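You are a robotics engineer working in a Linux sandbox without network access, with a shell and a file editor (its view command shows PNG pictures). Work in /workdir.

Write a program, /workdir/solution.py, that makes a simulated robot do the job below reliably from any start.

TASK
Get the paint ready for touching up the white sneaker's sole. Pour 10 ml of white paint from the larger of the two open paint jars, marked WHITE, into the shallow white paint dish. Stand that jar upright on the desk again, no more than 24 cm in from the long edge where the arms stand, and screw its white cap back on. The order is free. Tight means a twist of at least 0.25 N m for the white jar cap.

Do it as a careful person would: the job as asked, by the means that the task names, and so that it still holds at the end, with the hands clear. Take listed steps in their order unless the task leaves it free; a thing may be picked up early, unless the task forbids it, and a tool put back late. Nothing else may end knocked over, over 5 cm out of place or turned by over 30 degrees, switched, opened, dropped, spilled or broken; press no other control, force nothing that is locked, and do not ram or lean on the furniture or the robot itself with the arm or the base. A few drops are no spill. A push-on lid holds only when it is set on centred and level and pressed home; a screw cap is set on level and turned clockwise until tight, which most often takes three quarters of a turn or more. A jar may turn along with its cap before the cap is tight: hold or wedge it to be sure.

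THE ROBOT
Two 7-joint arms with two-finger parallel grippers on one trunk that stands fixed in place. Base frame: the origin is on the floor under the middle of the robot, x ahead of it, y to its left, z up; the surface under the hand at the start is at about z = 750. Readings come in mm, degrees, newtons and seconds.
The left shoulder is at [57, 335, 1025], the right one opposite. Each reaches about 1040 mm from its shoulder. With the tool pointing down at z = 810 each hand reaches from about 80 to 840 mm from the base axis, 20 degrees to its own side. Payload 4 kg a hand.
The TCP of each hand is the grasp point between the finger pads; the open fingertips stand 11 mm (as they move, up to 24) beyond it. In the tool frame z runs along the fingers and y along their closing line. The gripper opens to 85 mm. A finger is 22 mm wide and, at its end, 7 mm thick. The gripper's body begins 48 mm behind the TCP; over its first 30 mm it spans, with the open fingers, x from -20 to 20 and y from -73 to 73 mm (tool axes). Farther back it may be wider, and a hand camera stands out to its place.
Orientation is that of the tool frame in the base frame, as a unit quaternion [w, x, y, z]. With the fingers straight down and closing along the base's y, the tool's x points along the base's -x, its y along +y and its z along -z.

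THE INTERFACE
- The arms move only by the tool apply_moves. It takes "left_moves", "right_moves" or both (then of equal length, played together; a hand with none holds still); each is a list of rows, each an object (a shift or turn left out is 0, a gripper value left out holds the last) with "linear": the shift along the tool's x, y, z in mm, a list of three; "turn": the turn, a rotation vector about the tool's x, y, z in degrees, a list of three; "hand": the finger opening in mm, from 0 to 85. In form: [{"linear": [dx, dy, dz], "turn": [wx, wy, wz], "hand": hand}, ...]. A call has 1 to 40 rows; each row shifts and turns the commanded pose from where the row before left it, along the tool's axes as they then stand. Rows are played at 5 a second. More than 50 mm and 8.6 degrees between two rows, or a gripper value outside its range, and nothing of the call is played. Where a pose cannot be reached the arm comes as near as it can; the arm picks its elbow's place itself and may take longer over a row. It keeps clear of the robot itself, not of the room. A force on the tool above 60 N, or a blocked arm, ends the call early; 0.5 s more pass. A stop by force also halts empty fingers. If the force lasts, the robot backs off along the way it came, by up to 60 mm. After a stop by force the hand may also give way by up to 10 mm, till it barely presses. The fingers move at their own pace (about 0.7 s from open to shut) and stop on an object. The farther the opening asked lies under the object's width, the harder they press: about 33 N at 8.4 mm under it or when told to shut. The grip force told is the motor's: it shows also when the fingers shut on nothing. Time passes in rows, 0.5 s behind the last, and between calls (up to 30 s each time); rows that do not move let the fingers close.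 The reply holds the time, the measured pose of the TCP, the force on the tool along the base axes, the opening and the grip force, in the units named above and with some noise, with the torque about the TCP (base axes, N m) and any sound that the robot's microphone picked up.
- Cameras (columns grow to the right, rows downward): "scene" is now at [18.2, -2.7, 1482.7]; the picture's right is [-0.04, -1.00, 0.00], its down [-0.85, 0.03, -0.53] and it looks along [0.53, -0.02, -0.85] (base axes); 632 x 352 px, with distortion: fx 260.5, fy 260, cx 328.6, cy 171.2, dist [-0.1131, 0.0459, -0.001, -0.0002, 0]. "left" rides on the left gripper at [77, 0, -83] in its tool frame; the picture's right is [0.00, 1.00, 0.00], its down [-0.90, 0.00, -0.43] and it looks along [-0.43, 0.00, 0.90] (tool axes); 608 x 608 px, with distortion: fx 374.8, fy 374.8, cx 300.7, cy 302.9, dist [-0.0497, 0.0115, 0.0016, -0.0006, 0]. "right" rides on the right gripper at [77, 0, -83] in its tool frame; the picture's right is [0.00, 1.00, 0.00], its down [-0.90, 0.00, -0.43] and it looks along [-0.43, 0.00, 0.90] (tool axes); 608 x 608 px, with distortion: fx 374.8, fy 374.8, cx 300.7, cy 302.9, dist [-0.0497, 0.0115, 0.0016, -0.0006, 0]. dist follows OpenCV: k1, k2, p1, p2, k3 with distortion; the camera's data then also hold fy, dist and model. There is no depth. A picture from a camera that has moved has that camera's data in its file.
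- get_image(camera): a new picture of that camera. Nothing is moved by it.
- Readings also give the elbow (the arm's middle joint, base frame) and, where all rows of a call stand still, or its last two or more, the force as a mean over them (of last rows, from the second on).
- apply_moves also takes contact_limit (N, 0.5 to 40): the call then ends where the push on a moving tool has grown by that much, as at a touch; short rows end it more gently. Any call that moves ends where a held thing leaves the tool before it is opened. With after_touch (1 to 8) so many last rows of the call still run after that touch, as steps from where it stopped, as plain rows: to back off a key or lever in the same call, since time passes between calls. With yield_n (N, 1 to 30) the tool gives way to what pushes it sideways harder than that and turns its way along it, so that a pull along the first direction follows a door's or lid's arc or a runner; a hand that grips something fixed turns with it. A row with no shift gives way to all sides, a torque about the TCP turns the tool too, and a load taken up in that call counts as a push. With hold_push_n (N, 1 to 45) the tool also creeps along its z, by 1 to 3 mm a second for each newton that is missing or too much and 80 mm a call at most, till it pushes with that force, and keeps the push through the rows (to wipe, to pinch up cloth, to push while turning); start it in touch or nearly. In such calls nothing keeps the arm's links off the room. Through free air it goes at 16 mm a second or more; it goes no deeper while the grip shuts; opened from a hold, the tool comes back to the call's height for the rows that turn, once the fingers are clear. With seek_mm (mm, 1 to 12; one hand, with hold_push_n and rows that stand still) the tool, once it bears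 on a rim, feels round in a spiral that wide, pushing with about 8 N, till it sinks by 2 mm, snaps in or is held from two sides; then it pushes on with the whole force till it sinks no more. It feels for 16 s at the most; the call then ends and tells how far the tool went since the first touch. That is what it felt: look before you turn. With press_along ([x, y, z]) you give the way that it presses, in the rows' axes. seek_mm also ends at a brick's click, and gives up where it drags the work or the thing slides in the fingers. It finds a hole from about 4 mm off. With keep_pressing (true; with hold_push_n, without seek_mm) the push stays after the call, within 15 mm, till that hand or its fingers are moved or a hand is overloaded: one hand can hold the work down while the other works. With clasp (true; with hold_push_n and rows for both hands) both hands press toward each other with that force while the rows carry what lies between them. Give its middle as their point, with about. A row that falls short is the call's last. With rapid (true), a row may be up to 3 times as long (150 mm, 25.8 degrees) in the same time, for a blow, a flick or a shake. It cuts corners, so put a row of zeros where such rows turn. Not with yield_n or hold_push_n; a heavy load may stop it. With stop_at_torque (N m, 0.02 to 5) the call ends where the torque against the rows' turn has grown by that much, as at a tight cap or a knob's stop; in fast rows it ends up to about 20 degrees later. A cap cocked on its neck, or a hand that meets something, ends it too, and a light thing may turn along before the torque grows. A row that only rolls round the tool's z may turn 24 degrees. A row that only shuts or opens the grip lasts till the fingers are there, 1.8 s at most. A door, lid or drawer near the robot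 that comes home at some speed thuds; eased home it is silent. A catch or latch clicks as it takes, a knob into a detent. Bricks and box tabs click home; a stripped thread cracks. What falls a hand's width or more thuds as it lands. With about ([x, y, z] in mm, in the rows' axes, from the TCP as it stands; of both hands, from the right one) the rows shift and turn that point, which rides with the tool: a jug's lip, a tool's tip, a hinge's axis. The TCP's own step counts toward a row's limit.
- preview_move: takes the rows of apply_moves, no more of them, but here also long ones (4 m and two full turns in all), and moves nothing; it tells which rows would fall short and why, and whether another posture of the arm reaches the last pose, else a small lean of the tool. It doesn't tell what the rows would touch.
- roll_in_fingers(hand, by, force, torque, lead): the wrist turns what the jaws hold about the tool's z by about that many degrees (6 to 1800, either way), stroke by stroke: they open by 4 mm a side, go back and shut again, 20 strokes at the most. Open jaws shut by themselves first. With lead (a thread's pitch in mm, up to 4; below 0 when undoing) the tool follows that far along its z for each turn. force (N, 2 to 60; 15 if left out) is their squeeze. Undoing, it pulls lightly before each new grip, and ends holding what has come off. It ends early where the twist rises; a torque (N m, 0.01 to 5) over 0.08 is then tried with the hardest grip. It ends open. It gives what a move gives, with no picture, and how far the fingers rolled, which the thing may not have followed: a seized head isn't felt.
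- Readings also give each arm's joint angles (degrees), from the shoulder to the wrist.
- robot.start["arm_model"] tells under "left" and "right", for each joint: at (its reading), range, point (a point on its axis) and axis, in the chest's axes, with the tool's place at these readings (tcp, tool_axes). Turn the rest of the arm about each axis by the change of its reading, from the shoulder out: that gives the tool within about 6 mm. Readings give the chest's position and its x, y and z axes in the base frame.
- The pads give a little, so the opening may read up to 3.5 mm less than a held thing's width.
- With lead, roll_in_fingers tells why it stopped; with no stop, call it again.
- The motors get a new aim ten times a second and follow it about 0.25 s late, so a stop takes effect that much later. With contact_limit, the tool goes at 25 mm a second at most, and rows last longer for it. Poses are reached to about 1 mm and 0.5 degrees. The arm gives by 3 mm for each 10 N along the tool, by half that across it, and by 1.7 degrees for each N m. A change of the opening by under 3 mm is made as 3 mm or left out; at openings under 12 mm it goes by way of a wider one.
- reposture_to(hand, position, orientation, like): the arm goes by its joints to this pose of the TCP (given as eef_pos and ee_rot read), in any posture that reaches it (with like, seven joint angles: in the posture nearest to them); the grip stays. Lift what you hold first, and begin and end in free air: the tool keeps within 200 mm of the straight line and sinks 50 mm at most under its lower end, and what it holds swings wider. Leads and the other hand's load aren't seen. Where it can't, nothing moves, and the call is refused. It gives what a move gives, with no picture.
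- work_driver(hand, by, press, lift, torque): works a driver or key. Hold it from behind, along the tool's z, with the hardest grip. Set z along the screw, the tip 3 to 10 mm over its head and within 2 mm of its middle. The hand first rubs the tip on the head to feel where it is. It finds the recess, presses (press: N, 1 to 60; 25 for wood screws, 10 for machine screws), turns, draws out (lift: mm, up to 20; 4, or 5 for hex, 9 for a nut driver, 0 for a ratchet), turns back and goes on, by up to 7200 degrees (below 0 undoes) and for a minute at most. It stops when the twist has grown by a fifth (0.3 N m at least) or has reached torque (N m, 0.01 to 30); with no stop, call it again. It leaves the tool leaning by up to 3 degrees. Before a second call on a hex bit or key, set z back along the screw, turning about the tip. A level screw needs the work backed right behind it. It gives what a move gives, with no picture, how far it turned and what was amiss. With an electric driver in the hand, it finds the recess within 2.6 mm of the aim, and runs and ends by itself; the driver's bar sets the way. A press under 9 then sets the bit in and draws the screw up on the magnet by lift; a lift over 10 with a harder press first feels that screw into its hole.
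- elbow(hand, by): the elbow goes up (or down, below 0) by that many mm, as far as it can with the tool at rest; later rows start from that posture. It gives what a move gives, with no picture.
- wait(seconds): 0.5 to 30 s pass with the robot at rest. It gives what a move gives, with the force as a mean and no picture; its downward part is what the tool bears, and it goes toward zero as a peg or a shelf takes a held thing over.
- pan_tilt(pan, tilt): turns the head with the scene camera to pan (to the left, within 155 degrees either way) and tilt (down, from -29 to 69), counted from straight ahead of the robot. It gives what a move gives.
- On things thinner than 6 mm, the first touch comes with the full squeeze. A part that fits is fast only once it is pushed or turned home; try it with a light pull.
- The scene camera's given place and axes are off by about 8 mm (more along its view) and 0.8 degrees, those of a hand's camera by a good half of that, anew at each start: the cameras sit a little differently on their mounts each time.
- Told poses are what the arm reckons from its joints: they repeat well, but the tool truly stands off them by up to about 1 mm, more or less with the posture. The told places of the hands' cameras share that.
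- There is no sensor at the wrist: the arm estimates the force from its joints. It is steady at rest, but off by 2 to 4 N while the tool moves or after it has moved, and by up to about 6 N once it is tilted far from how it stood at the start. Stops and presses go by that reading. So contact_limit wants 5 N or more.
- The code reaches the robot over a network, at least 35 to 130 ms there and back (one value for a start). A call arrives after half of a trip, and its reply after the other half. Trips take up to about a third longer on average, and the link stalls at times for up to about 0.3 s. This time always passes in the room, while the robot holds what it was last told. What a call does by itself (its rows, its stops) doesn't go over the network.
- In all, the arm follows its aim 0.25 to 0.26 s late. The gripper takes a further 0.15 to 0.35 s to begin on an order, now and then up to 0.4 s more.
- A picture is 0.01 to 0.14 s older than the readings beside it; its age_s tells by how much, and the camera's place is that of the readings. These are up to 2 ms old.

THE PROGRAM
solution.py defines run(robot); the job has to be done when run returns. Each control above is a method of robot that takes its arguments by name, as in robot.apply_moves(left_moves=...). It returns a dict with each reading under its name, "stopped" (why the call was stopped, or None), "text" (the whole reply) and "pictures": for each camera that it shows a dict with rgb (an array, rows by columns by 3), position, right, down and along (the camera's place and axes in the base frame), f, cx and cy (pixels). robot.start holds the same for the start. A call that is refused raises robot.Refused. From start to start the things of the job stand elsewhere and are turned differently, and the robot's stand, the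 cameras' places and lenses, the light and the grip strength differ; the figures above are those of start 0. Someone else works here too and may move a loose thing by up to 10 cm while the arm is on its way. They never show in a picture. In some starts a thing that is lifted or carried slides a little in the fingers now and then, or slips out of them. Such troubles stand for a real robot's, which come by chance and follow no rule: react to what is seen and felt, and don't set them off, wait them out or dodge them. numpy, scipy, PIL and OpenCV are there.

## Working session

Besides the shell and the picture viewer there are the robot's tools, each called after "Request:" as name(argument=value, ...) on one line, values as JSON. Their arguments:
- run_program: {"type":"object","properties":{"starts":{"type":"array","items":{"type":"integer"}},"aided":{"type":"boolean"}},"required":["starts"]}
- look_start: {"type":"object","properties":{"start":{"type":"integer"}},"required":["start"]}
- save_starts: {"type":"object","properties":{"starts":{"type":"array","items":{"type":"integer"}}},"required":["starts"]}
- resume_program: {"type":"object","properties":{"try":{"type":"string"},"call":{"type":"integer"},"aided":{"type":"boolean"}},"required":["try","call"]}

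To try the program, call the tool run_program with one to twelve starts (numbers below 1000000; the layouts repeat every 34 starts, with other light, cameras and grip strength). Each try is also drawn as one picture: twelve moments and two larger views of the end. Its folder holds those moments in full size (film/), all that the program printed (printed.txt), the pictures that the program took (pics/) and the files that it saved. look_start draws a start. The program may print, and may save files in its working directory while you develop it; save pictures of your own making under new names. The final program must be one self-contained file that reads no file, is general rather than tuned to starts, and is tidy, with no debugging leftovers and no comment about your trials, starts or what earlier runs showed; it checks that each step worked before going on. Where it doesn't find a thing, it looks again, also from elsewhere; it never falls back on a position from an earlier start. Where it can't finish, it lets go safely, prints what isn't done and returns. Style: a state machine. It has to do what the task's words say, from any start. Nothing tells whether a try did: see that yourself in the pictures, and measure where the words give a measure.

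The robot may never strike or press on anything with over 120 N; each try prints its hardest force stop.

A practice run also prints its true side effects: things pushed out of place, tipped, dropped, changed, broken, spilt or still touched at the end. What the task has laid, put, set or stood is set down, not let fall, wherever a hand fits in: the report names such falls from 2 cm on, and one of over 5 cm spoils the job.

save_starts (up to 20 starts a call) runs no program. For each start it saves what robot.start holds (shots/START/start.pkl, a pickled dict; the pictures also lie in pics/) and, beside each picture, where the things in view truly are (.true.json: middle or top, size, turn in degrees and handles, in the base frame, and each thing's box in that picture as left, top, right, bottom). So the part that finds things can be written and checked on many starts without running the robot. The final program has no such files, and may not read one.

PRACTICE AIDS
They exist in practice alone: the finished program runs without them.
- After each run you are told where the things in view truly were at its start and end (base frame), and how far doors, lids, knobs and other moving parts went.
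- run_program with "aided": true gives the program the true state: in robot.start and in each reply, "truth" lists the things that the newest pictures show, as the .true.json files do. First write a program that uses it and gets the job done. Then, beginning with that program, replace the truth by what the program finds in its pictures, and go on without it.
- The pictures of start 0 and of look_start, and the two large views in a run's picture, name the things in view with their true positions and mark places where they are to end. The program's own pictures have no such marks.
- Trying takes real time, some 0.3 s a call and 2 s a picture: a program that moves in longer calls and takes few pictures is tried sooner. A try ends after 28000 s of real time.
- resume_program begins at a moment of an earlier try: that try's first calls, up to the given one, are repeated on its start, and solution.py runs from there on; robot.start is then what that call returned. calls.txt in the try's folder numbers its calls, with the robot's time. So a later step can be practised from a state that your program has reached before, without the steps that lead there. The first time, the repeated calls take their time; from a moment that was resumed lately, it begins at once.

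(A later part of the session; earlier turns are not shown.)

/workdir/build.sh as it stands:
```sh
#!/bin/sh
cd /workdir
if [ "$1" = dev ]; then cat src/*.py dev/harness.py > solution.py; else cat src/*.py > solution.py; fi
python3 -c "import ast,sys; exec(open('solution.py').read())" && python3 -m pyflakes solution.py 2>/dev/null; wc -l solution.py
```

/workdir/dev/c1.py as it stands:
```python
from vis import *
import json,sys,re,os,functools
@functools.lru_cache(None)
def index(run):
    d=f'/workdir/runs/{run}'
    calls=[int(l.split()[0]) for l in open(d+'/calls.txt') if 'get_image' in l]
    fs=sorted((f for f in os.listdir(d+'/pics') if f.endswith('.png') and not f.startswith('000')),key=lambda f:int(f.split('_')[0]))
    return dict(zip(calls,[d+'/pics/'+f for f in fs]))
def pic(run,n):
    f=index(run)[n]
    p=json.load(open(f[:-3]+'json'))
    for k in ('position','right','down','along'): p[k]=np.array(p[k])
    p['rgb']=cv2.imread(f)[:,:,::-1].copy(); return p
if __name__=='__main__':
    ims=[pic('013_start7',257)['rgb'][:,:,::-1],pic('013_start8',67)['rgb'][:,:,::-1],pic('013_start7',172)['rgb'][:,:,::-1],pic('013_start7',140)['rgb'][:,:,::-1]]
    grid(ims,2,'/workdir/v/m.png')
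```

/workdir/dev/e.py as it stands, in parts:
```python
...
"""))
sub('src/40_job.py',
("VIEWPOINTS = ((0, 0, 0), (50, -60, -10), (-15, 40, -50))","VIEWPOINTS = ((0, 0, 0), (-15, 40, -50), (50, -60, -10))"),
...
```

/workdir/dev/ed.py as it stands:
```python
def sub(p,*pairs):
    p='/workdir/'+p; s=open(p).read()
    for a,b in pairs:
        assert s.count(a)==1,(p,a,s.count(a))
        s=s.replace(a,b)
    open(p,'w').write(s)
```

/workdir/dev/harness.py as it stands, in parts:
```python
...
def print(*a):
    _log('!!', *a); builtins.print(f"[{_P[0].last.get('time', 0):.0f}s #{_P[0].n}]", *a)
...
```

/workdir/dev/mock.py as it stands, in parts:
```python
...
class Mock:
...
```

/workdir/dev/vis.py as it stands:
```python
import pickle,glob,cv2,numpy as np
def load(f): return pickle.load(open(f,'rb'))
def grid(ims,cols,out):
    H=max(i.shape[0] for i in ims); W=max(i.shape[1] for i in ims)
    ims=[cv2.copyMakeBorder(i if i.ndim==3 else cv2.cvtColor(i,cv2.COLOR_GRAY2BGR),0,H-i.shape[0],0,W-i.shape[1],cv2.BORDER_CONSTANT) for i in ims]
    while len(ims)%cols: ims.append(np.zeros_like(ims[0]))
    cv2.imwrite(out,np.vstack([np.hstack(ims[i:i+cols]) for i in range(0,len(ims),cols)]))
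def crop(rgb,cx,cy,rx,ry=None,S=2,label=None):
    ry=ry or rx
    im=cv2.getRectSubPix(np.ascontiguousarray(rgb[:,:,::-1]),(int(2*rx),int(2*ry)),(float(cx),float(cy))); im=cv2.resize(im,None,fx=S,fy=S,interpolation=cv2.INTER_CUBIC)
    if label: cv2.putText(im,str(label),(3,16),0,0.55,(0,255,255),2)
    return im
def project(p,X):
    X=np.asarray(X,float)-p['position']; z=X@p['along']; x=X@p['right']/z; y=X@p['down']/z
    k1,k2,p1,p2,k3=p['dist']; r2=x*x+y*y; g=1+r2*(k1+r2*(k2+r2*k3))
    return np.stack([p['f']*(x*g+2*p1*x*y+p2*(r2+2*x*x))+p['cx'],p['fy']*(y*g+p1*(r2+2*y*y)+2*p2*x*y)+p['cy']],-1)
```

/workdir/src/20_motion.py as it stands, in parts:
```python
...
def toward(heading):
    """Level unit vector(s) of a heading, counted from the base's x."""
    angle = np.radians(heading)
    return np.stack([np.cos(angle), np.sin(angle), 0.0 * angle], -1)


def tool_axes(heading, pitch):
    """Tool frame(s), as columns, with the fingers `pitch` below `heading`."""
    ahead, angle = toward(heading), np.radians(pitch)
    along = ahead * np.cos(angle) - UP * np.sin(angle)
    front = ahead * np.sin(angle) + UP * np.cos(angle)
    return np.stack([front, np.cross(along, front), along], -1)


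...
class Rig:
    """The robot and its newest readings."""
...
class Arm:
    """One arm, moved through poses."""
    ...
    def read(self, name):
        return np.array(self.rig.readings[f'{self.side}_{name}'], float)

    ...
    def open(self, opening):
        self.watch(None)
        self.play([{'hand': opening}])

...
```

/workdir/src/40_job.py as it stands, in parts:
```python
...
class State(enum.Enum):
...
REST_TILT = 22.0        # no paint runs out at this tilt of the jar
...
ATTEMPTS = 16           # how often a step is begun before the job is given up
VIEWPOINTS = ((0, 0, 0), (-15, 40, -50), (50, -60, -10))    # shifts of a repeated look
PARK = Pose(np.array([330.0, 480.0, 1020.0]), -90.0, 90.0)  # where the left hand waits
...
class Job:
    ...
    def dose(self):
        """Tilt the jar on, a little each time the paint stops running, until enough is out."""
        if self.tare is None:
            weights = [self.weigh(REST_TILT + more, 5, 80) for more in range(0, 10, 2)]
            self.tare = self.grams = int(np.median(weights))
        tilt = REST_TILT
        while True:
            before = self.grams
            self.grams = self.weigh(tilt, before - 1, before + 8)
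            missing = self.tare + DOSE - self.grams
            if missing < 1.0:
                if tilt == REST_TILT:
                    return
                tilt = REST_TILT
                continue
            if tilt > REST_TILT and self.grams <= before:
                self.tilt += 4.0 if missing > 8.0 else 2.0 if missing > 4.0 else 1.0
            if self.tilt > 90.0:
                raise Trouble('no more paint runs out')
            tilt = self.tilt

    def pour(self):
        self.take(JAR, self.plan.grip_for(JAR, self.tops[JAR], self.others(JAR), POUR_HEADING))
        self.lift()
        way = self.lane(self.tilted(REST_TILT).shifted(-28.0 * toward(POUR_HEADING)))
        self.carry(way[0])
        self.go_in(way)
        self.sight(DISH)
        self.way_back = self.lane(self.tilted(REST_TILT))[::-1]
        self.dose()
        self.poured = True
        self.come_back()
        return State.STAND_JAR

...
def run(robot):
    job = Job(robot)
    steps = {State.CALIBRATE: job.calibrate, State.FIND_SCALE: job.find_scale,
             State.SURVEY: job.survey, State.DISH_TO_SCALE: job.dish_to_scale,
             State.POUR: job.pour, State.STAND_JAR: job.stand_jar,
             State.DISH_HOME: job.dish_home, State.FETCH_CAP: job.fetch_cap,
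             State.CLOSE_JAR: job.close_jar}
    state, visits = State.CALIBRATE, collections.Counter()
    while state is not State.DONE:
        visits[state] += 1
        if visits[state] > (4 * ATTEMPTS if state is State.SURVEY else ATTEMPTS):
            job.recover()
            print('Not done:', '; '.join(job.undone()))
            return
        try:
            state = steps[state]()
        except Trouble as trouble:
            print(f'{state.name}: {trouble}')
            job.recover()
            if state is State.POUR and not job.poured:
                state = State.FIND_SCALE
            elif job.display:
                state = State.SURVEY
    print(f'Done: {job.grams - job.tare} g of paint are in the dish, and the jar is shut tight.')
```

View /workdir/v/m.png

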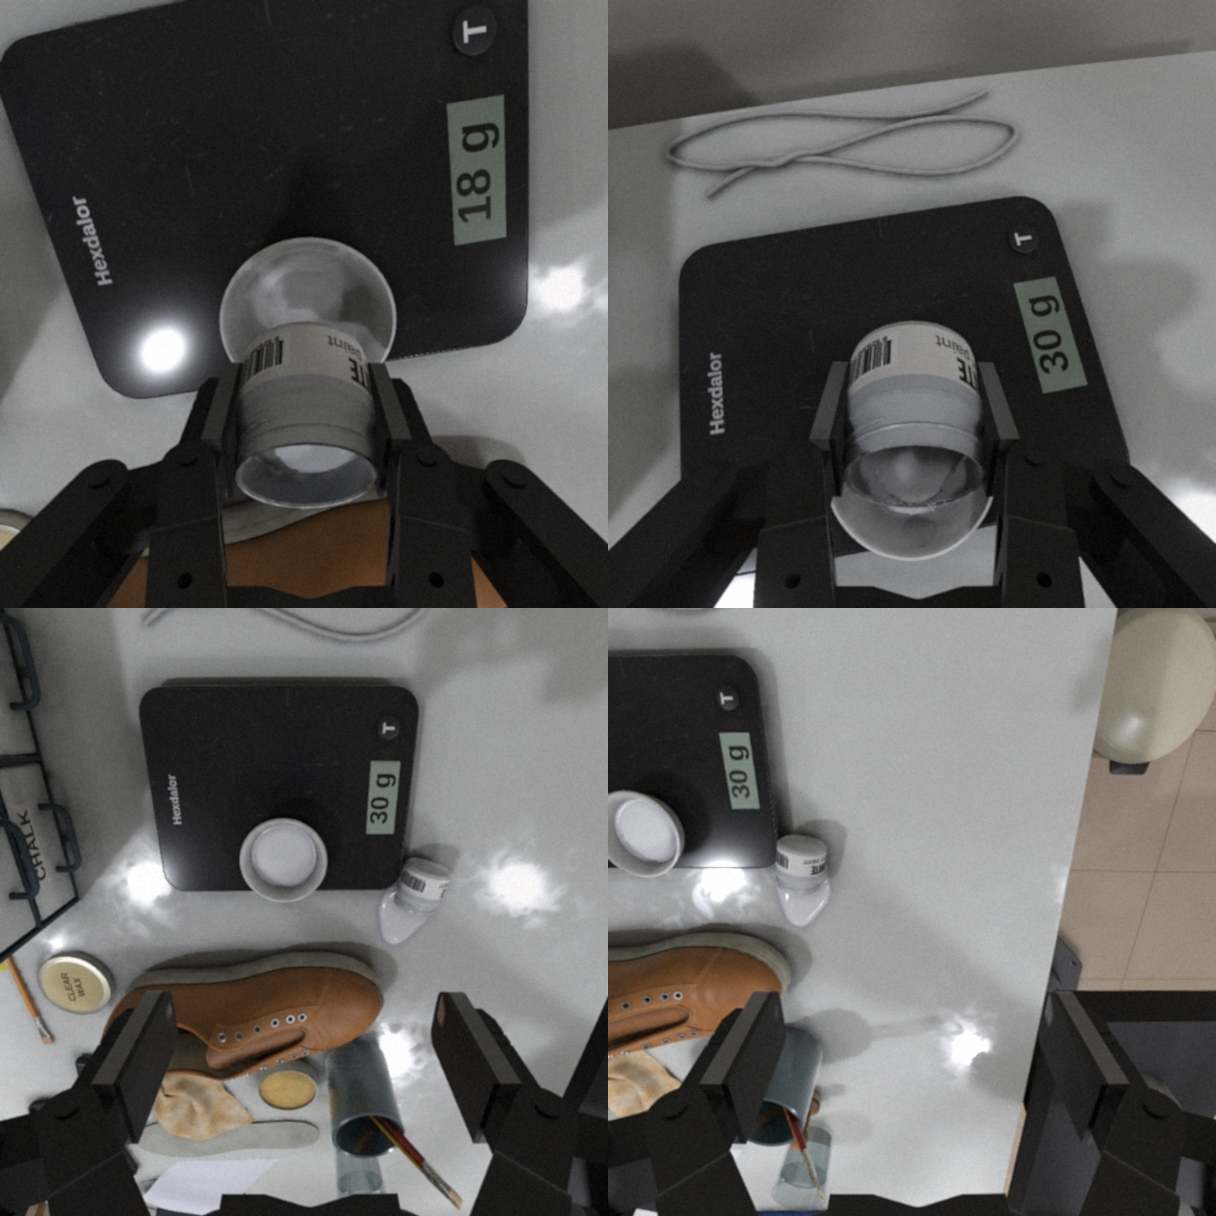

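```bash
cd /workdir/dev && cat mock.py; cat t14.py; cat sol.py; sed -n 1,93p ../src/35_display.py
```

```text
import sys, pickle, glob, time
import numpy as np
from a2 import truth
G={}
for f in sorted(glob.glob('/workdir/src/*.py')): exec(compile(open(f).read(), f, 'exec'), G)
globals().update({k:v for k,v in G.items() if not k.startswith('__') and k!='run'})
class Mock:
    class Refused(Exception): pass
    def __init__(s, n, p=0.0, seed=0):
        T=truth(n); s.edge=T['edge']; s.yd=T['cap'][1]-205; s.rng=np.random.default_rng(seed); s.p=p
        s.th={'jar':np.array([*T['jar'][:2],792.]),'dish':np.array([*T['dish'][:2],779.]),'cap':np.array([*T['cap'][:2],762.])}; s.home=s.th['dish'].copy()
        s.start=pickle.load(open(f'../shots/{n}/start.pkl','rb')); s.t=0; s.pics=0
        s.at={k:np.array(s.start[k+'_eef_pos']) for k in ('left','right')}; s.A={k:tool_axes(180,90) for k in s.at}; s.h={'left':-180.,'right':180.}; s.w={k:85. for k in s.at}; s.f={k:0 for k in s.at}
        s.held=None; s.poured=0; s.turn=0; s.warn=set(); s.dishturn=0; s.span=[999,0]; s.j7=[0,0]
    def reply(s, stopped=None):
        r={'stopped':stopped,'time':s.t,'chest position':[0,0,1025]}
        for k in s.at:
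            az=np.degrees(np.arctan2(s.at[k][1]-(335 if k=='left' else -335),s.at[k][0]-60))
            r.update({k+'_eef_pos':s.at[k],k+'_ee_rot':np.roll(Rotation.from_matrix(s.A[k]).as_quat(),1),k+'_gripper_width':s.w[k],k+'_grasp_force':s.f[k],k+'_joint angles':[0]*6+[(s.h[k]-az)*(1 if k=='right' else -1)],k+'_ft_torque':[0,0,0.8*(s.turn>275)*(1 if k=='right' else -1)]})
        return r
    def reposture_to(s,hand,position,orientation,like):
        s.at[hand]=np.array(position); s.A[hand]=Rotation.from_quat(np.roll(orientation,-1)).as_matrix(); s.h[hand]=np.degrees(np.arctan2(s.A[hand][0,1],-s.A[hand][1,1])); s.t+=3; return s.reply()
    def get_image(s,camera):
        s.pics+=1; A=s.A['right']
        return {'pictures':{'right':dict(position=s.at['right']+A@[77,0,-83],right=A@[0,1,0],down=A@[-.904,0,-.428],along=A@[-.428,0,.904])}}
    def level(s,p): return 768 if abs(p[0]-s.edge-380)<110 and abs(p[1]-s.yd+675)<85 else 750
    def release(s):
        n=s.held; s.held=None
        if n is None: return
        H={'jar':42,'dish':29,'cap':12}[n]; z=s.level(s.th[n])+H
        if n=='cap' and apart(s.th[n],s.th['jar'])<5: z=796
        if s.th[n][2]-z>20: s.warn.add(f'fall {n} {s.th[n][2]-z:.0f}')
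        s.th[n][2]=z
    def apply_moves(s,left_moves=None,right_moves=None,**o):
        k='left' if left_moves else 'right'; rows=left_moves or right_moves; assert 1<=len(rows)<=40; s.t+=0.6
        for r in rows:
            s.t+=0.2; L=np.array(r.get('linear',[0,0,0.])); W=np.array(r.get('turn',[0,0,0.])); assert np.linalg.norm(L)<=50 and np.linalg.norm(W)<=8.6,(L,W)
            s.at[k]=s.at[k]+s.A[k]@L; s.A[k]=s.A[k]@Rotation.from_rotvec(W,degrees=True).as_matrix(); h=nearest_turn(np.degrees(np.arctan2(s.A[k][0,1],-s.A[k][1,1])),s.h[k]); d=h-s.h[k]; s.h[k]=h
            if k=='right':
                sp=np.linalg.norm(s.at[k]-309.5*s.A[k][:,2]-[60,-335,1025]); s.span=[min(s.span[0],sp),max(s.span[1],sp)]; sp>740 and s.warn.add(f"far {np.round(s.at[k],-1)} {round(s.h[k],-1)} {s.held}")
                j=h-np.degrees(np.arctan2(s.at[k][1]+335,s.at[k][0]-60)); s.j7=[min(s.j7[0],j),max(s.j7[1],j)]
                if s.held:
                    s.th[s.held]=s.at[k]+s.A[k]@s.inside
                    if s.held=='dish': s.dishturn+=d
                    if s.held=='cap' and apart(s.th['cap'],s.th['jar'])<3 and s.th['cap'][2]<799:
                        s.turn-=d
                        if s.turn>260 and 'stop_at_torque' in o: return s.reply('torque')
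                    if s.held=='jar':
                        tilt=np.degrees(np.arccos(np.clip((s.A[k]@s.up)[2],-1,1))); s.poured+=max(0,0.85*(tilt-46)-s.poured)*0.08
                    for n,p in s.th.items():
                        R={'jar':21,'dish':36,'cap':22}
                        if n!=s.held and apart(p,s.th[s.held])<R[n]+R[s.held]+5 and s.th[s.held][2]-{'jar':42,'dish':29,'cap':12}[s.held]<p[2] and {n,s.held}!={'cap','jar'} and s.level(p)==750: s.warn.add(f'hit {n}')
                    if np.linalg.norm(L)>8 and s.rng.random()<s.p:
                        if s.rng.random()<0.3 and s.th[s.held][2]<815: s.release(); s.w[k]=0; return s.reply('left')
                        s.w[k]-=1
            if 'hand' in r:
                if r['hand']>0:
                    s.w[k]=r['hand']; s.f[k]=0
                    if k=='right': s.release()
                else:
                    s.w[k]=0; s.f[k]=28
                    for n,p in s.th.items():
                        if apart(p,s.at[k])<15 and (k=='right' or n=='jar') and s.at[k][2]-p[2]<20:
                            s.w[k]={'jar':41,'dish':71,'cap':43.5}[n]
                            if k=='right': s.held=n; s.inside=s.A[k].T@(p-s.at[k]); s.up=s.A[k].T@UP
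        return s.reply()
def go(n,p=0.0,seed=0,quiet=True):
    m=Mock(n,p,seed)
    def spots(view,kind,c,half,level,close=False):
        t=m.th['cap' if kind is LID else kind.name]
        if kind is JAR and apart(t,m.th['cap'])<5: return []
        l=view.local(t)
        if abs(t[2]-level-kind.height)<4 and np.all(np.abs(t[:2]-c[:2])<=half) and np.all(np.abs(l[:2])<0.8*l[2]-kind.radius): return [(0.9,t.copy())]
        return []
    G.update(spots=spots,fit_rim=lambda v,k,t,*a:t,find_edge=lambda v:m.edge,calibrate=lambda s,h:(np.zeros(6),0.3),
      read_display=lambda v,near,half,hs: Display(np.array([m.edge+294,m.yd-675,768.]),0,int(round(18+m.poured))) if abs(near[1]-m.yd+675)<half[1] else None)
    out=[]; G['print']=lambda *a: out.append(' '.join(a))
    t0=time.time(); G['run'](m)
    print(n,f'sim {m.t:.0f}s pics {m.pics} cpu {time.time()-t0:.1f} poured {m.poured:.1f} jar',np.round(m.th['jar'][:2]-[m.edge,0]),'dish off',round(apart(m.th['dish'],m.home)),round(nearest_turn(m.dishturn,0)),'cap',round(m.turn),'span',np.round(m.span),'j7',np.round(m.j7),m.warn or '',len(out)-1,out[-1][:12] if quiet else out)
if __name__=='__main__':
    p=float(sys.argv[1])
    for n in map(int,sys.argv[2:]) if len(sys.argv)>2 else range(34): go(n,p,n,len(sys.argv)<=2)
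import sys,io,contextlib,collections,re
from multiprocessing import Pool
import mock
def one(a):
    n,p,seed=a
    J=mock.G['Job']; box=[]
    old=J.__init__
    def init(s,r): old(s,r); box.append(s)
    J.__init__=init
    f=io.StringIO()
    with contextlib.redirect_stdout(f): mock.go(n,p,seed)
    J.__init__=old
    l=f.getvalue()
    return a,box[0].returns,int(re.search(r'dish off \d+ (-?\d+)',l)[1]),'Done' in l,re.findall(r'\{.*\}',l)
if __name__=='__main__':
    jobs=[(n,p,n+100*k) for n in range(34) for k,p in enumerate((0,0.01,0.01,0.02,0.02))]
    with Pool(4) as P: R=P.map(one,jobs)
    print('returns',collections.Counter(r[1] for r in R)); print('turn',collections.Counter(abs(r[2]) for r in R)); print('done',sum(r[3] for r in R),len(R))
    for r in R:
        if r[1]>1 or abs(r[2])>9 or not r[3] or r[4]: print(r)
import glob as _g
for _f in sorted(_g.glob('/workdir/src/*.py')): exec(compile(open(_f).read(), _f, 'exec'))


# ---------------------------------------------------------------- reading the scale

# The display's type, one mark to the millimetre: the ten digits and "g".
TYPE = """
...#####.... ....####.... ...#####.... ...#####.... ......####..
..#######... ...#####.... ..########.. ..########.. .....#####..
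..###..###.. .#######.... .####..###.. .####..###.. .....#####..
.###....###. .##..###.... .###....###. .###...####. ....######..
.###....###. .....###.... ........###. ........###. ...###.###..
.###....###. .....###.... .......####. .......###.. ...##..###..
.###....###. .....###.... .......###.. ....#####... ..###..###..
.###....###. .....###.... .....####... ....#####... .###...###..
.###....###. .....###.... ....####.... ....######.. .##....###..
.###....###. .....###.... ...####..... .......####. ###....###..
.###....###. .....###.... ..####...... ........###. ############
.###....###. .....###.... .####....... ###.....###. ############
..###..###.. .....###.... .####....... .###...####. .......###..
..########.. .##########. .##########. .#########.. .......###..
...######... .##########. .##########. ..#######... .......###..

.#########.. ....#####... .##########. ...######... ...#####.... ............
.#########.. ..########.. .##########. ..########.. ..#######... ............
.###........ ..###..###.. .####.#####. .###...####. .####.####.. ............
.###........ .###....#... .......###.. .###....###. .###...####. ....##......
.###........ .###........ .......###.. .###....###. .###....###. ..##########
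.###.###.... .###........ ......###... .###...###.. .###....###. ..####.#####
.#########.. .#########.. ......##.... ..#######... .###....###. .###....####
.##########. .#########.. .....###.... ..#######... .####..####. .###.....###
..#.....###. .###...####. ....###..... .####..###.. ..#########. .###.....###
........###. .###....###. ....###..... .###....###. ...####.###. .###.....###
........###. .###....###. ....###..... ###.....###. ........###. .###.....###
.##.....###. .###....###. ...###...... ####....###. ........##.. .###....####
.###...####. .####..####. ...###...... .###....###. .###...###.. .####...####
.#########.. ..########.. ...###...... .#########.. .########... ..##########
...######... ...######... ...###...... ..#######... ..######.... ...####..###
............ ............ ............ ............ ............ .........###
............ ............ ............ ............ ............ ...#....###.
............ ............ ............ ............ ............ ..###..####.
............ ............ ............ ............ ............ ..########..
............ ............ ............ ............ ............ .....###....
"""


def glyphs():
    """The pictures of TYPE, dark on light, at two pixels to the millimetre."""
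    pictures = []
    for block in TYPE.strip().split('\n\n'):
        for lines in zip(*map(str.split, block.splitlines())):
            light = np.ones((21, 12), np.float32)
            light[1:1 + len(lines)] = [[mark == '.' for mark in line] for line in lines]
            pictures.append(cv2.GaussianBlur(light.repeat(2, 0).repeat(2, 1), (0, 0), 1.0))
    return pictures


GLYPHS = glyphs()


class Display(NamedTuple):
    """The scale's display: its middle, the heading of its type's top, and what it shows."""
    at: np.ndarray
    heading: float
    grams: int

    @property
    def axes(self):
        """The directions behind the display and to its left."""
        return toward(self.heading + np.array([0.0, 90.0]))


def read_display(view, near, half, headings):
    """The Display within `half` of `near`, or None if none can be read."""
    grey, best, display = view.rgb.mean(2), 1.4, None
    for heading in headings:
        points = sheet(near, np.add(half, (11, 21)), 0.5, heading + 180.0)
        patch = cv2.GaussianBlur(np.nan_to_num(view.sample(grey, points)), (0, 0), 0.7)
        *digits, unit = (cv2.matchTemplate(patch, glyph, cv2.TM_CCOEFF_NORMED) for glyph in GLYPHS)
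        digits = ndimage.maximum_filter(digits, (1, 3, 3))
        total = unit[:, 60:] + digits.max(0)[:, 24:-36]
        row, column = np.unravel_index(total.argmax(), total.shape)
        if total[row, column] <= best:
            continue
        tens, ones = digits[:, row, column], digits[:, row, column + 24]
        contrast = [patch[row + 4:row + 32, c + 2:c + 22].std() for c in (column, column + 24)]
        if contrast[0] < 0.3 * contrast[1]:
            middle, grams = column + 54, ones.argmax()
        elif min(tens.max(), ones.max()) > 0.7:
            middle, grams = column + 42, 10 * tens.argmax() + ones.argmax()
        else:
            continue
        best, display = total[row, column], Display(points[row + 21, middle], heading, grams)
    return display
```

```bash
cd /workdir/dev && python3 - <<'E'
import mock, numpy as np
from mock import *
for n in range(34):
    m=Mock(n); rig=Rig(m); arm=Arm(rig,'right')
    if n==0: print(arm.upper,arm.fore,arm.hand,arm.shoulder)
    dish=np.array([m.edge+294+82,m.yd-675+50,797.])
    at=dish+66*toward(-100.); at[2]=813.5
    sp=[np.linalg.norm(at-arm.hand*tool_axes(-100.,105.-t)[:,2]-arm.shoulder) for t in (0,10,15,22)]
    at2=dish+20*toward(-100.); at2[2]=845
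    print(n,round(m.edge),round(m.yd),np.round(sp), round(np.linalg.norm(at2-arm.hand*tool_axes(-100.,83.)[:,2]-arm.shoulder)))
E
```

```text
420.72458925049773 314.48524607682316 309.50008077543373 [  60.1 -335.4 1024.9]
0 260 -25 [722. 698. 687. 673.] 663
1 210 -75 [720. 692. 678. 660.] 647
2 210 -75 [720. 692. 679. 661.] 647
3 210 -125 [754. 724. 709. 689.] 672
4 210 -125 [754. 724. 709. 689.] 672
5 210 -75 [723. 695. 681. 663.] 649
6 210 -125 [758. 728. 713. 693.] 677
7 210 -75 [717. 689. 676. 657.] 643
8 210 -75 [718. 690. 676. 658.] 644
9 210 -125 [754. 723. 709. 689.] 672
10 210 -75 [723. 695. 682. 664.] 650
11 210 -125 [755. 724. 710. 690.] 673
12 260 -125 [794. 765. 752. 733.] 718
13 210 -25 [688. 662. 650. 634.] 623
14 210 -75 [718. 690. 676. 658.] 644
15 260 -125 [793. 765. 751. 733.] 718
16 210 -25 [687. 661. 649. 633.] 622
17 210 -25 [686. 661. 649. 633.] 622
18 210 -125 [754. 724. 709. 689.] 672
19 210 -75 [718. 690. 676. 658.] 644
20 260 -125 [792. 764. 750. 732.] 717
21 210 25 [651. 628. 617. 603.] 596
22 260 -75 [755. 729. 717. 700.] 688
23 210 -125 [759. 729. 714. 694.] 678
24 210 -125 [758. 727. 712. 692.] 675
25 210 -125 [754. 724. 709. 689.] 672
26 260 -75 [754. 728. 716. 699.] 687
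27 210 -25 [683. 657. 645. 629.] 618
28 210 -75 [721. 693. 679. 661.] 646
29 210 -125 [758. 728. 714. 694.] 677
30 210 -125 [754. 724. 709. 689.] 672
31 210 -75 [722. 694. 680. 662.] 648
32 210 -25 [688. 663. 651. 635.] 624
33 260 -25 [720. 697. 686. 671.] 661
```

```bash
cd /workdir/dev && python3 - <<'E'
from c1 import *
import glob
runs=sorted(glob.glob('/workdir/runs/033_*'))
ims=[]
for r in runs:
    run=r.split('/')[-1]; I=index(run); ks=sorted(I)
    # first look for the scale: camera axis leaning ahead by 10 degrees
    for n in ks[8:14]:
        p=pic(run,n)
        if abs(p['along'][1]-0.265)<0.03 and p['position'][1]<-600: break
    im=cv2.resize(p['rgb'][:380,:,::-1],None,fx=0.62,fy=0.62,interpolation=cv2.INTER_AREA); cv2.putText(im,run[-3:],(3,16),0,0.55,(0,255,255),2); ims.append(im)
grid(ims,4,'/workdir/v/m.png')
E
```

```text
(no output)
```

View /workdir/v/m.png

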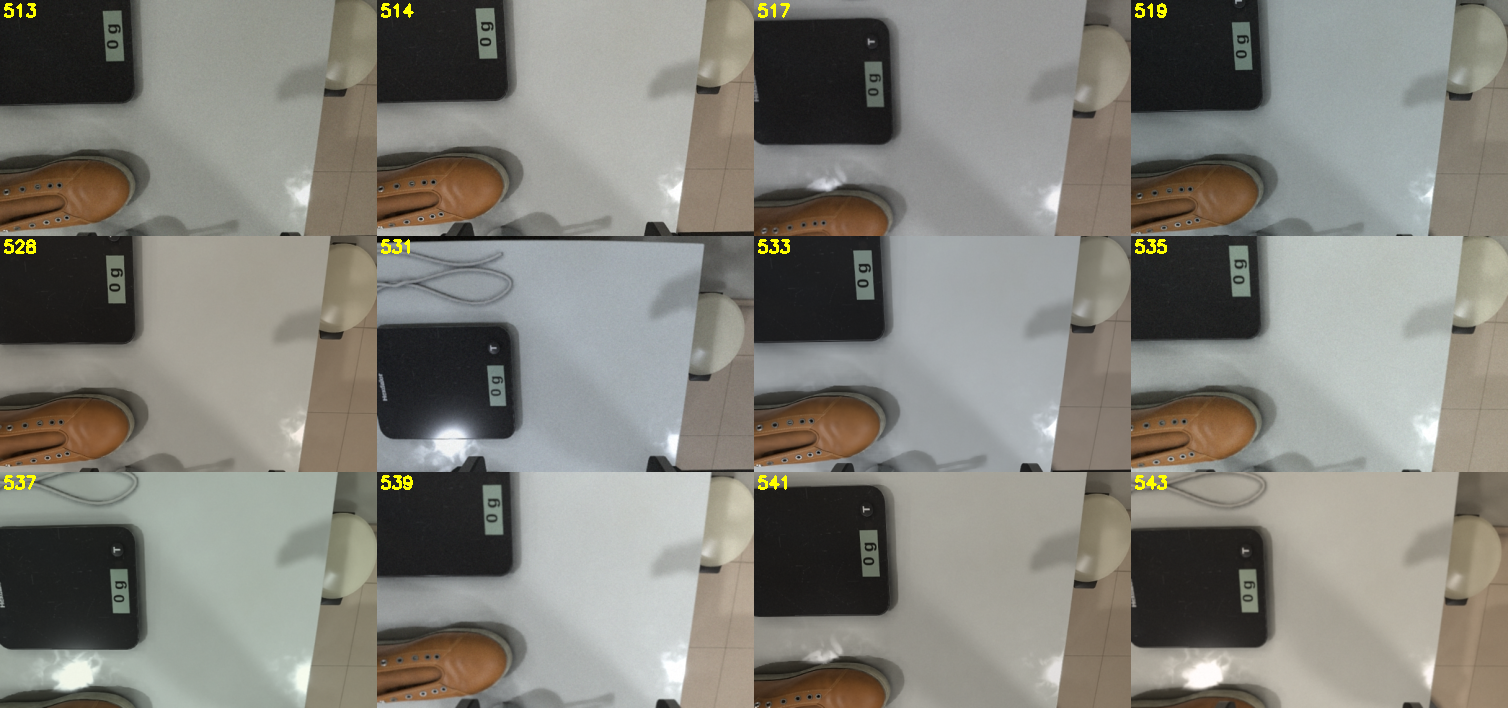

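```bash
cd /workdir && cat runs/02[1-9]_*/printed.txt runs/03*/printed.txt | sed 's/^\[[^]]*\] //' | grep -E '^[A-Z_]+: |While' | sed 's/[0-9.]\+/N/g' | sort | uniq -c | sort -rn | head -30; python3 - <<'E'
import glob,re
# how many trips to the scale with the jar were made only to read the weight again
for d in sorted(glob.glob('/workdir/runs/0[23]*_start*')):
    t=open(d+'/printed.txt').read()
    if d.split('/')[-1][:3] not in ('021','022','024','028','030','033') or 'POUR: the jar slipped' not in t: continue
    L=[l.split() for l in open(d+'/calls.txt')]
    T=[(float(l[1]),l[3]) for l in L]
    # runs of weighings: move of 1.6..3.2 s followed by a picture
    seq=[];cur=0
    i=1
    while i<len(T)-1:
        dt=T[i][0]-T[i-1][0]
        if T[i][1]=='apply_moves' and T[i+1][1]=='get_image' and 1.65<=dt<=3.4: cur+=1; i+=2
        else:
            if cur>=2: seq.append((round(T[i][0]),cur))
            cur=0; i+=1
    print(d.split('/')[-1],t.count('POUR: the jar slipped'),[s for s in seq if s[1]>=9])
E
```

```text
     57 SURVEY: not found: jar
     54 POUR: the jar slipped in the fingers
     33 DISH_TO_SCALE: the dish slipped in the fingers
     19 STAND_JAR: the jar slipped in the fingers
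     16 DISH_TO_SCALE: the dish is not where it was seen
     16 DISH_HOME: the dish slipped in the fingers
      8 FETCH_CAP: the cap slipped in the fingers
      2 CLOSE_JAR: the right fingers did not shut on the cap
      1 While getting clear: the right hand did not arrive (stopped in row N (right hand): the held thing left the tool; the commanded pose is now the measured one)
      1 SURVEY: not found: dish
      1 SURVEY: not found: cap on the jar
      1 DISH_HOME: the dish is not where it was seen
021_start210 1 [(245, 26)]
021_start218 1 [(238, 18), (317, 9)]
021_start220 4 [(371, 23)]
022_start222 3 [(383, 26)]
022_start223 2 [(414, 30)]
022_start224 2 [(375, 29)]
022_start226 1 [(240, 27)]
022_start227 1 [(246, 29)]
022_start229 3 [(347, 23)]
022_start230 2 [(283, 31)]
022_start231 1 [(198, 32)]
022_start232 4 [(337, 28)]
022_start233 2 [(418, 28)]
024_start237 1 [(291, 21)]
024_start245 2 [(365, 30)]
028_start318 5 [(280, 10), (534, 20)]
028_start339 2 [(330, 27)]
030_start413 3 [(300, 29)]
030_start428 1 [(296, 28)]
030_start434 2 [(236, 26)]
033_start517 4 [(294, 27)]
033_start519 1 [(237, 32)]
033_start533 3 [(394, 28)]
```

```bash
cd /workdir/dev && python3 - <<'E'
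from ed import sub
sub('src/40_job.py',
("""            if missing < 1.0:
                if tilt == REST_TILT:
                    return
                tilt = REST_TILT
                continue
""","""            self.poured = missing < 1.0
            if self.poured and tilt == REST_TILT:
                return
"""),
("""            tilt = self.tilt

""","""            tilt = REST_TILT if self.poured else self.tilt

"""),
("""        self.dose()
        self.poured = True
""","""        self.dose()
"""),
("""VIEWPOINTS = ""","""LOOKS = 12              # how often a thing is looked for in vain before that
VIEWPOINTS = """),
("""        if visits[state] > (4 * ATTEMPTS if state is State.SURVEY else ATTEMPTS):
""","""        most = 4 * ATTEMPTS if state is State.SURVEY else ATTEMPTS
        if visits[state] > most or job.looks > LOOKS:
"""))
E
cd /workdir && ./build.sh && diff solution.py dev/solution_032.py; awk 'length>100' solution.py | wc -l; cd dev; python3 mock.py 0.01 | grep -c Done; python3 mock.py 0.03 | awk '{print $NF, $(NF-1)}' | sort | uniq -c; python3 -m pyflakes ../solution.py 2>&1 | head
```

```text
1198 solution.py
680d679
< LOOKS = 12              # how often a thing is looked for in vain before that
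991,993c990,994
<             self.poured = missing < 1.0
<             if self.poured and tilt == REST_TILT:
<                 return
---
>             if missing < 1.0:
>                 if tilt == REST_TILT:
>                     return
>                 tilt = REST_TILT
>                 continue
998c999
<             tilt = REST_TILT if self.poured else self.tilt
---
>             tilt = self.tilt
1008a1010
>         self.poured = True
1184,1185c1186
<         most = 4 * ATTEMPTS if state is State.SURVEY else ATTEMPTS
<         if visits[state] > most or job.looks > LOOKS:
---
>         if visits[state] > (4 * ATTEMPTS if state is State.SURVEY else ATTEMPTS):
0
34
     34 o g
python3.13: No module named pyflakes
```

Request:
run_program(starts=[517,612,614,616,618,620,623,624,627,630,632,638])

```text
start 517: the program ran to its end; ended at 372 s after 261 calls; force stops 0; side effects: none; picture: runs/034_start517/film.png
truly, at the start (base frame, mm): white paint jar middle [333.0, -102.0, 771.0], turned -37.0 degrees; white paint dish middle [259.0, -291.0, 764.0], turned -117.0 degrees; bare desk edge top [330.0, -75.0, 750.0], turned -180.0 degrees; red paint brush middle [485.0, -432.0, 838.0], turned 179.0 degrees; yellow paint brush middle [484.0, -419.0, 837.0], turned -178.0 degrees; yellow jar cap middle [484.0, 146.0, 789.0], turned -90.0 degrees; brush pot middle [505.0, -425.0, 800.0], turned 180.0 degrees; white jar cap middle [330.0, 130.0, 756.0], turned -180.0 degrees; yellow paint jar middle [484.0, 146.0, 771.0], turned -90.0 degrees; folded cleaning cloth middle [555.0, 10.0, 753.0], its own corners [[617.0, 80.0, 751.0], [610.0, 81.0, 753.0], [611.0, 77.0, 754.0], [615.0, 73.0, 756.0]], 27% lying open; wax dauber middle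 [492.0, -342.0, 785.0], turned -180.0 degrees; red jar cap middle [547.0, 166.0, 789.0], turned -90.0 degrees; black jar cap middle [486.0, 222.0, 789.0], turned -90.0 degrees; rinsing cup middle [496.0, -263.0, 793.0], turned 180.0 degrees; red paint jar middle [547.0, 166.0, 771.0], turned -90.0 degrees; open wax tin middle [590.0, -395.0, 760.0], turned 180.0 degrees
truly, at the end (base frame, mm): white paint jar middle [277.0, 219.0, 771.0], turned -45.0 degrees; white paint dish middle [259.0, -292.0, 764.0], turned -109.0 degrees; bare desk edge top [330.0, -75.0, 750.0], turned -180.0 degrees; white jar cap middle [277.0, 219.0, 789.0], turned -92.0 degrees; black jar cap middle [486.0, 222.0, 789.0], turned -90.0 degrees; yellow jar cap middle [484.0, 146.0, 789.0], turned -90.0 degrees; black paint jar middle [486.0, 222.0, 771.0], turned -90.0 degrees; small spray bottle middle [530.0, 570.0, 862.0], turned -150.0 degrees; yellow paint jar middle [484.0, 146.0, 771.0], turned -90.0 degrees; red jar cap middle [547.0, 166.0, 789.0], turned -90.0 degrees; red paint jar middle [547.0, 166.0, 771.0], turned -90.0 degrees; sponge middle [520.0, 430.0, 766.0]; green jar cap middle [610.0, 178.0, 789.0], turned -90.0 degrees; green paint jar middle [610.0, 178.0, 771.0], turned -90.0 degrees; water bottle middle [530.0, 720.0, 856.0], turned -180.0 degrees; left desk drawer middle [309.0, 485.0, 633.0], slid to 0.0 (shut 0.0, open 220.0)
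truly, parts that move: left desk drawer slides from 0 (shut) to 220 (open) mm: 0 at the start, 0 to 0 on the way, 0 at the end; middle desk drawer slides from 0 (shut) to 220 (open) mm: 0 at the start, 0 to 0 on the way, 0 at the end; kitchen scale tare button slides from 0 (shut) to 2 (open) mm: -0 at the start, -0 to -0 on the way, -0 at the end; spare caps drawer slides from 0 (shut) to 120 (open) mm: 0 at the start, 0 to 0 on the way, 0 at the end; eyelets drawer slides from 0 (shut) to 120 (open) mm: 0 at the start, 0 to 0 on the way, 0 at the end; erasers drawer slides from 0 (shut) to 120 (open) mm: 0 at the start, 0 to 0 on the way, 0 at the end; right desk drawer slides from 0 (shut) to 220 (open) mm: 0 at the start, 0 to 0 on the way, 0 at the end; chalk drawer slides from 0 (shut) to 120 (open) mm: 0 at the start, 0 to 0 on the way, 0 at the end
STAND_JAR: the jar slipped in the fingers
Done: 12 g of paint are in the dish, and the jar is shut tight.

start 612: the program ran to its end; ended at 355 s after 257 calls; force stops 0; side effects: none; picture: runs/034_start612/film.png
truly, at the start (base frame, mm): white paint jar middle [301.0, 43.0, 771.0], turned -163.0 degrees; white paint dish middle [396.0, -76.0, 764.0], turned -131.0 degrees; bare desk edge top [380.0, -25.0, 750.0], turned 180.0 degrees; rinsing cup middle [546.0, -213.0, 793.0], turned 180.0 degrees; yellow paint brush middle [534.0, -369.0, 837.0], turned -178.0 degrees; red paint brush middle [534.0, -382.0, 838.0], turned 179.0 degrees; wax dauber middle [542.0, -292.0, 785.0], turned 180.0 degrees; brush pot middle [555.0, -375.0, 800.0], turned 180.0 degrees; black jar cap middle [536.0, 272.0, 789.0], turned -90.0 degrees; yellow jar cap middle [534.0, 196.0, 789.0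], turned -90.0 degrees; open wax tin middle [640.0, -345.0, 760.0], turned 180.0 degrees; black paint jar middle [536.0, 272.0, 771.0], turned -90.0 degrees; red jar cap middle [597.0, 216.0, 789.0], turned -90.0 degrees; yellow paint jar middle [534.0, 196.0, 771.0], turned -90.0 degrees; grey insole middle [732.0, -227.0, 752.0], turned 3.0 degrees; red paint jar middle [597.0, 216.0, 771.0], turned -90.0 degrees
truly, at the end (base frame, mm): white paint jar middle [367.0, 69.0, 771.0], turned -165.0 degrees; white paint dish middle [398.0, -77.0, 764.0], turned -131.0 degrees; bare desk edge top [380.0, -25.0, 750.0], turned 180.0 degrees; yellow jar cap middle [534.0, 196.0, 789.0], turned -90.0 degrees; white jar cap middle [367.0, 69.0, 789.0], turned -90.0 degrees; black jar cap middle [536.0, 272.0, 789.0], turned -90.0 degrees; yellow paint jar middle [534.0, 196.0, 771.0], turned -90.0 degrees; black paint jar middle [536.0, 272.0, 771.0], turned -90.0 degrees; red jar cap middle [597.0, 216.0, 789.0], turned -90.0 degrees; red paint jar middle [597.0, 216.0, 771.0], turned -90.0 degrees; small spray bottle middle [580.0, 620.0, 862.0], turned -150.0 degrees; green jar cap middle [660.0, 228.0, 789.0], turned -90.0 degrees; sponge middle [570.0, 480.0, 766.0]; green paint jar middle [660.0, 228.0, 771.0], turned -90.0 degrees; folded cleaning cloth middle [605.0, 60.0, 753.0], its own corners [[667.0, 130.0, 751.0], [660.0, 130.0, 753.0], [661.0, 126.0, 754.0], [665.0, 123.0, 756.0]], 27% lying open; left desk drawer middle [359.0, 535.0, 633.0], slid to 0.0 (shut 0.0, open 220.0)
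truly, parts that move: left desk drawer slides from 0 (shut) to 220 (open) mm: 0 at the start, 0 to 0 on the way, 0 at the end; middle desk drawer slides from 0 (shut) to 220 (open) mm: 0 at the start, 0 to 0 on the way, 0 at the end; right desk drawer slides from 0 (shut) to 220 (open) mm: 0 at the start, 0 to 0 on the way, 0 at the end; kitchen scale tare button slides from 0 (shut) to 2 (open) mm: -0 at the start, -0 to -0 on the way, -0 at the end; spare caps drawer slides from 0 (shut) to 120 (open) mm: 0 at the start, 0 to 0 on the way, 0 at the end; eyelets drawer slides from 0 (shut) to 120 (open) mm: 0 at the start, 0 to 0 on the way, 0 at the end; wedges drawer slides from 0 (shut) to 120 (open) mm: 0 at the start, 0 to 0 on the way, 0 at the end; chalk drawer slides from 0 (shut) to 120 (open) mm: 0 at the start, 0 to 0 on the way, 0 at the end
Done: 12 g of paint are in the dish, and the jar is shut tight.

start 614: the program ran to its end; ended at 434 s after 290 calls; force stops 0; side effects: none; picture: runs/034_start614/film.png
truly, at the start (base frame, mm): white paint jar middle [400.0, 74.0, 771.0], turned -8.0 degrees; white paint dish middle [387.0, -151.0, 764.0], turned 170.0 degrees; bare desk edge top [330.0, -75.0, 750.0], turned -180.0 degrees; black jar cap middle [486.0, 222.0, 789.0], turned -90.0 degrees; red jar cap middle [547.0, 166.0, 789.0], turned -90.0 degrees; yellow jar cap middle [484.0, 146.0, 789.0], turned -90.0 degrees; green jar cap middle [610.0, 178.0, 789.0], turned -90.0 degrees; black paint jar middle [486.0, 222.0, 771.0], turned -90.0 degrees; red paint jar middle [547.0, 166.0, 771.0], turned -90.0 degrees; yellow paint jar middle [484.0, 146.0, 771.0], turned -90.0 degrees; green paint jar middle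 [610.0, 178.0, 771.0], turned -90.0 degrees; rinsing cup middle [496.0, -263.0, 793.0], turned 180.0 degrees; mixing cup middle [685.0, 188.0, 773.0], turned 180.0 degrees; left sunflower sneaker middle [689.0, 300.0, 801.0], turned -172.0 degrees; white jar cap middle [330.0, 130.0, 756.0], turned -180.0 degrees; yellow paint brush middle [484.0, -419.0, 837.0], turned -178.0 degrees
truly, at the end (base frame, mm): white paint jar middle [271.0, 217.0, 771.0], turned 159.0 degrees; white paint dish middle [405.0, -93.0, 764.0], turned 170.0 degrees; bare desk edge top [330.0, -75.0, 750.0], turned -180.0 degrees; white jar cap middle [271.0, 217.0, 789.0], turned -89.0 degrees; black jar cap middle [486.0, 222.0, 789.0], turned -90.0 degrees; yellow jar cap middle [484.0, 146.0, 789.0], turned -90.0 degrees; black paint jar middle [486.0, 222.0, 771.0], turned -90.0 degrees; small spray bottle middle [530.0, 570.0, 862.0], turned -150.0 degrees; yellow paint jar middle [484.0, 146.0, 771.0], turned -90.0 degrees; red jar cap middle [547.0, 166.0, 789.0], turned -90.0 degrees; red paint jar middle [547.0, 166.0, 771.0], turned -90.0 degrees; sponge middle [520.0, 430.0, 766.0]; green jar cap middle [610.0, 178.0, 789.0], turned -90.0 degrees; green paint jar middle [610.0, 178.0, 771.0], turned -90.0 degrees; water bottle middle [530.0, 720.0, 856.0], turned -180.0 degrees; left desk drawer middle [309.0, 485.0, 633.0], slid to 0.0 (shut 0.0, open 220.0)
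truly, parts that move: left desk drawer slides from 0 (shut) to 220 (open) mm: 0 at the start, 0 to 0 on the way, 0 at the end; middle desk drawer slides from 0 (shut) to 220 (open) mm: 0 at the start, 0 to 0 on the way, 0 at the end; kitchen scale tare button slides from 0 (shut) to 2 (open) mm: -0 at the start, -0 to -0 on the way, -0 at the end; spare caps drawer slides from 0 (shut) to 120 (open) mm: 0 at the start, 0 to 0 on the way, 0 at the end; eyelets drawer slides from 0 (shut) to 120 (open) mm: 0 at the start, 0 to 0 on the way, 0 at the end; right desk drawer slides from 0 (shut) to 220 (open) mm: 0 at the start, 0 to 0 on the way, 0 at the end; chalk drawer slides from 0 (shut) to 120 (open) mm: 0 at the start, 0 to 0 on the way, 0 at the end
DISH_TO_SCALE: the dish is not where it was seen
Done: 12 g of paint are in the dish, and the jar is shut tight.

start 616: the program ran to its end; ended at 399 s after 263 calls; force stops 0; side effects: none; picture: runs/034_start616/film.png
truly, at the start (base frame, mm): white paint jar middle [404.0, -134.0, 771.0], turned 157.0 degrees; white paint dish middle [299.0, -184.0, 764.0], turned 117.0 degrees; bare desk edge top [330.0, -125.0, 750.0], turned 180.0 degrees; red paint brush middle [484.0, -482.0, 838.0], turned 179.0 degrees; yellow paint brush middle [484.0, -469.0, 837.0], turned -178.0 degrees; yellow jar cap middle [484.0, 96.0, 789.0], turned -90.0 degrees; white jar cap middle [330.0, 80.0, 756.0], turned 180.0 degrees; yellow paint jar middle [484.0, 96.0, 771.0], turned -90.0 degrees; black jar cap middle [486.0, 172.0, 789.0], turned -90.0 degrees; red jar cap middle [547.0, 116.0, 789.0], turned -90.0 degrees; brush pot middle [505.0, -475.0, 800.0], turned 180.0 degrees; black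 paint jar middle [486.0, 172.0, 771.0], turned -90.0 degrees; red paint jar middle [547.0, 116.0, 771.0], turned -90.0 degrees; wax dauber middle [492.0, -392.0, 785.0], turned 180.0 degrees; rinsing cup middle [496.0, -313.0, 793.0], turned 180.0 degrees; folded cleaning cloth middle [555.0, -40.0, 753.0], its own corners [[617.0, 30.0, 751.0], [610.0, 30.0, 753.0], [611.0, 26.0, 754.0], [615.0, 23.0, 756.0]], 27% lying open
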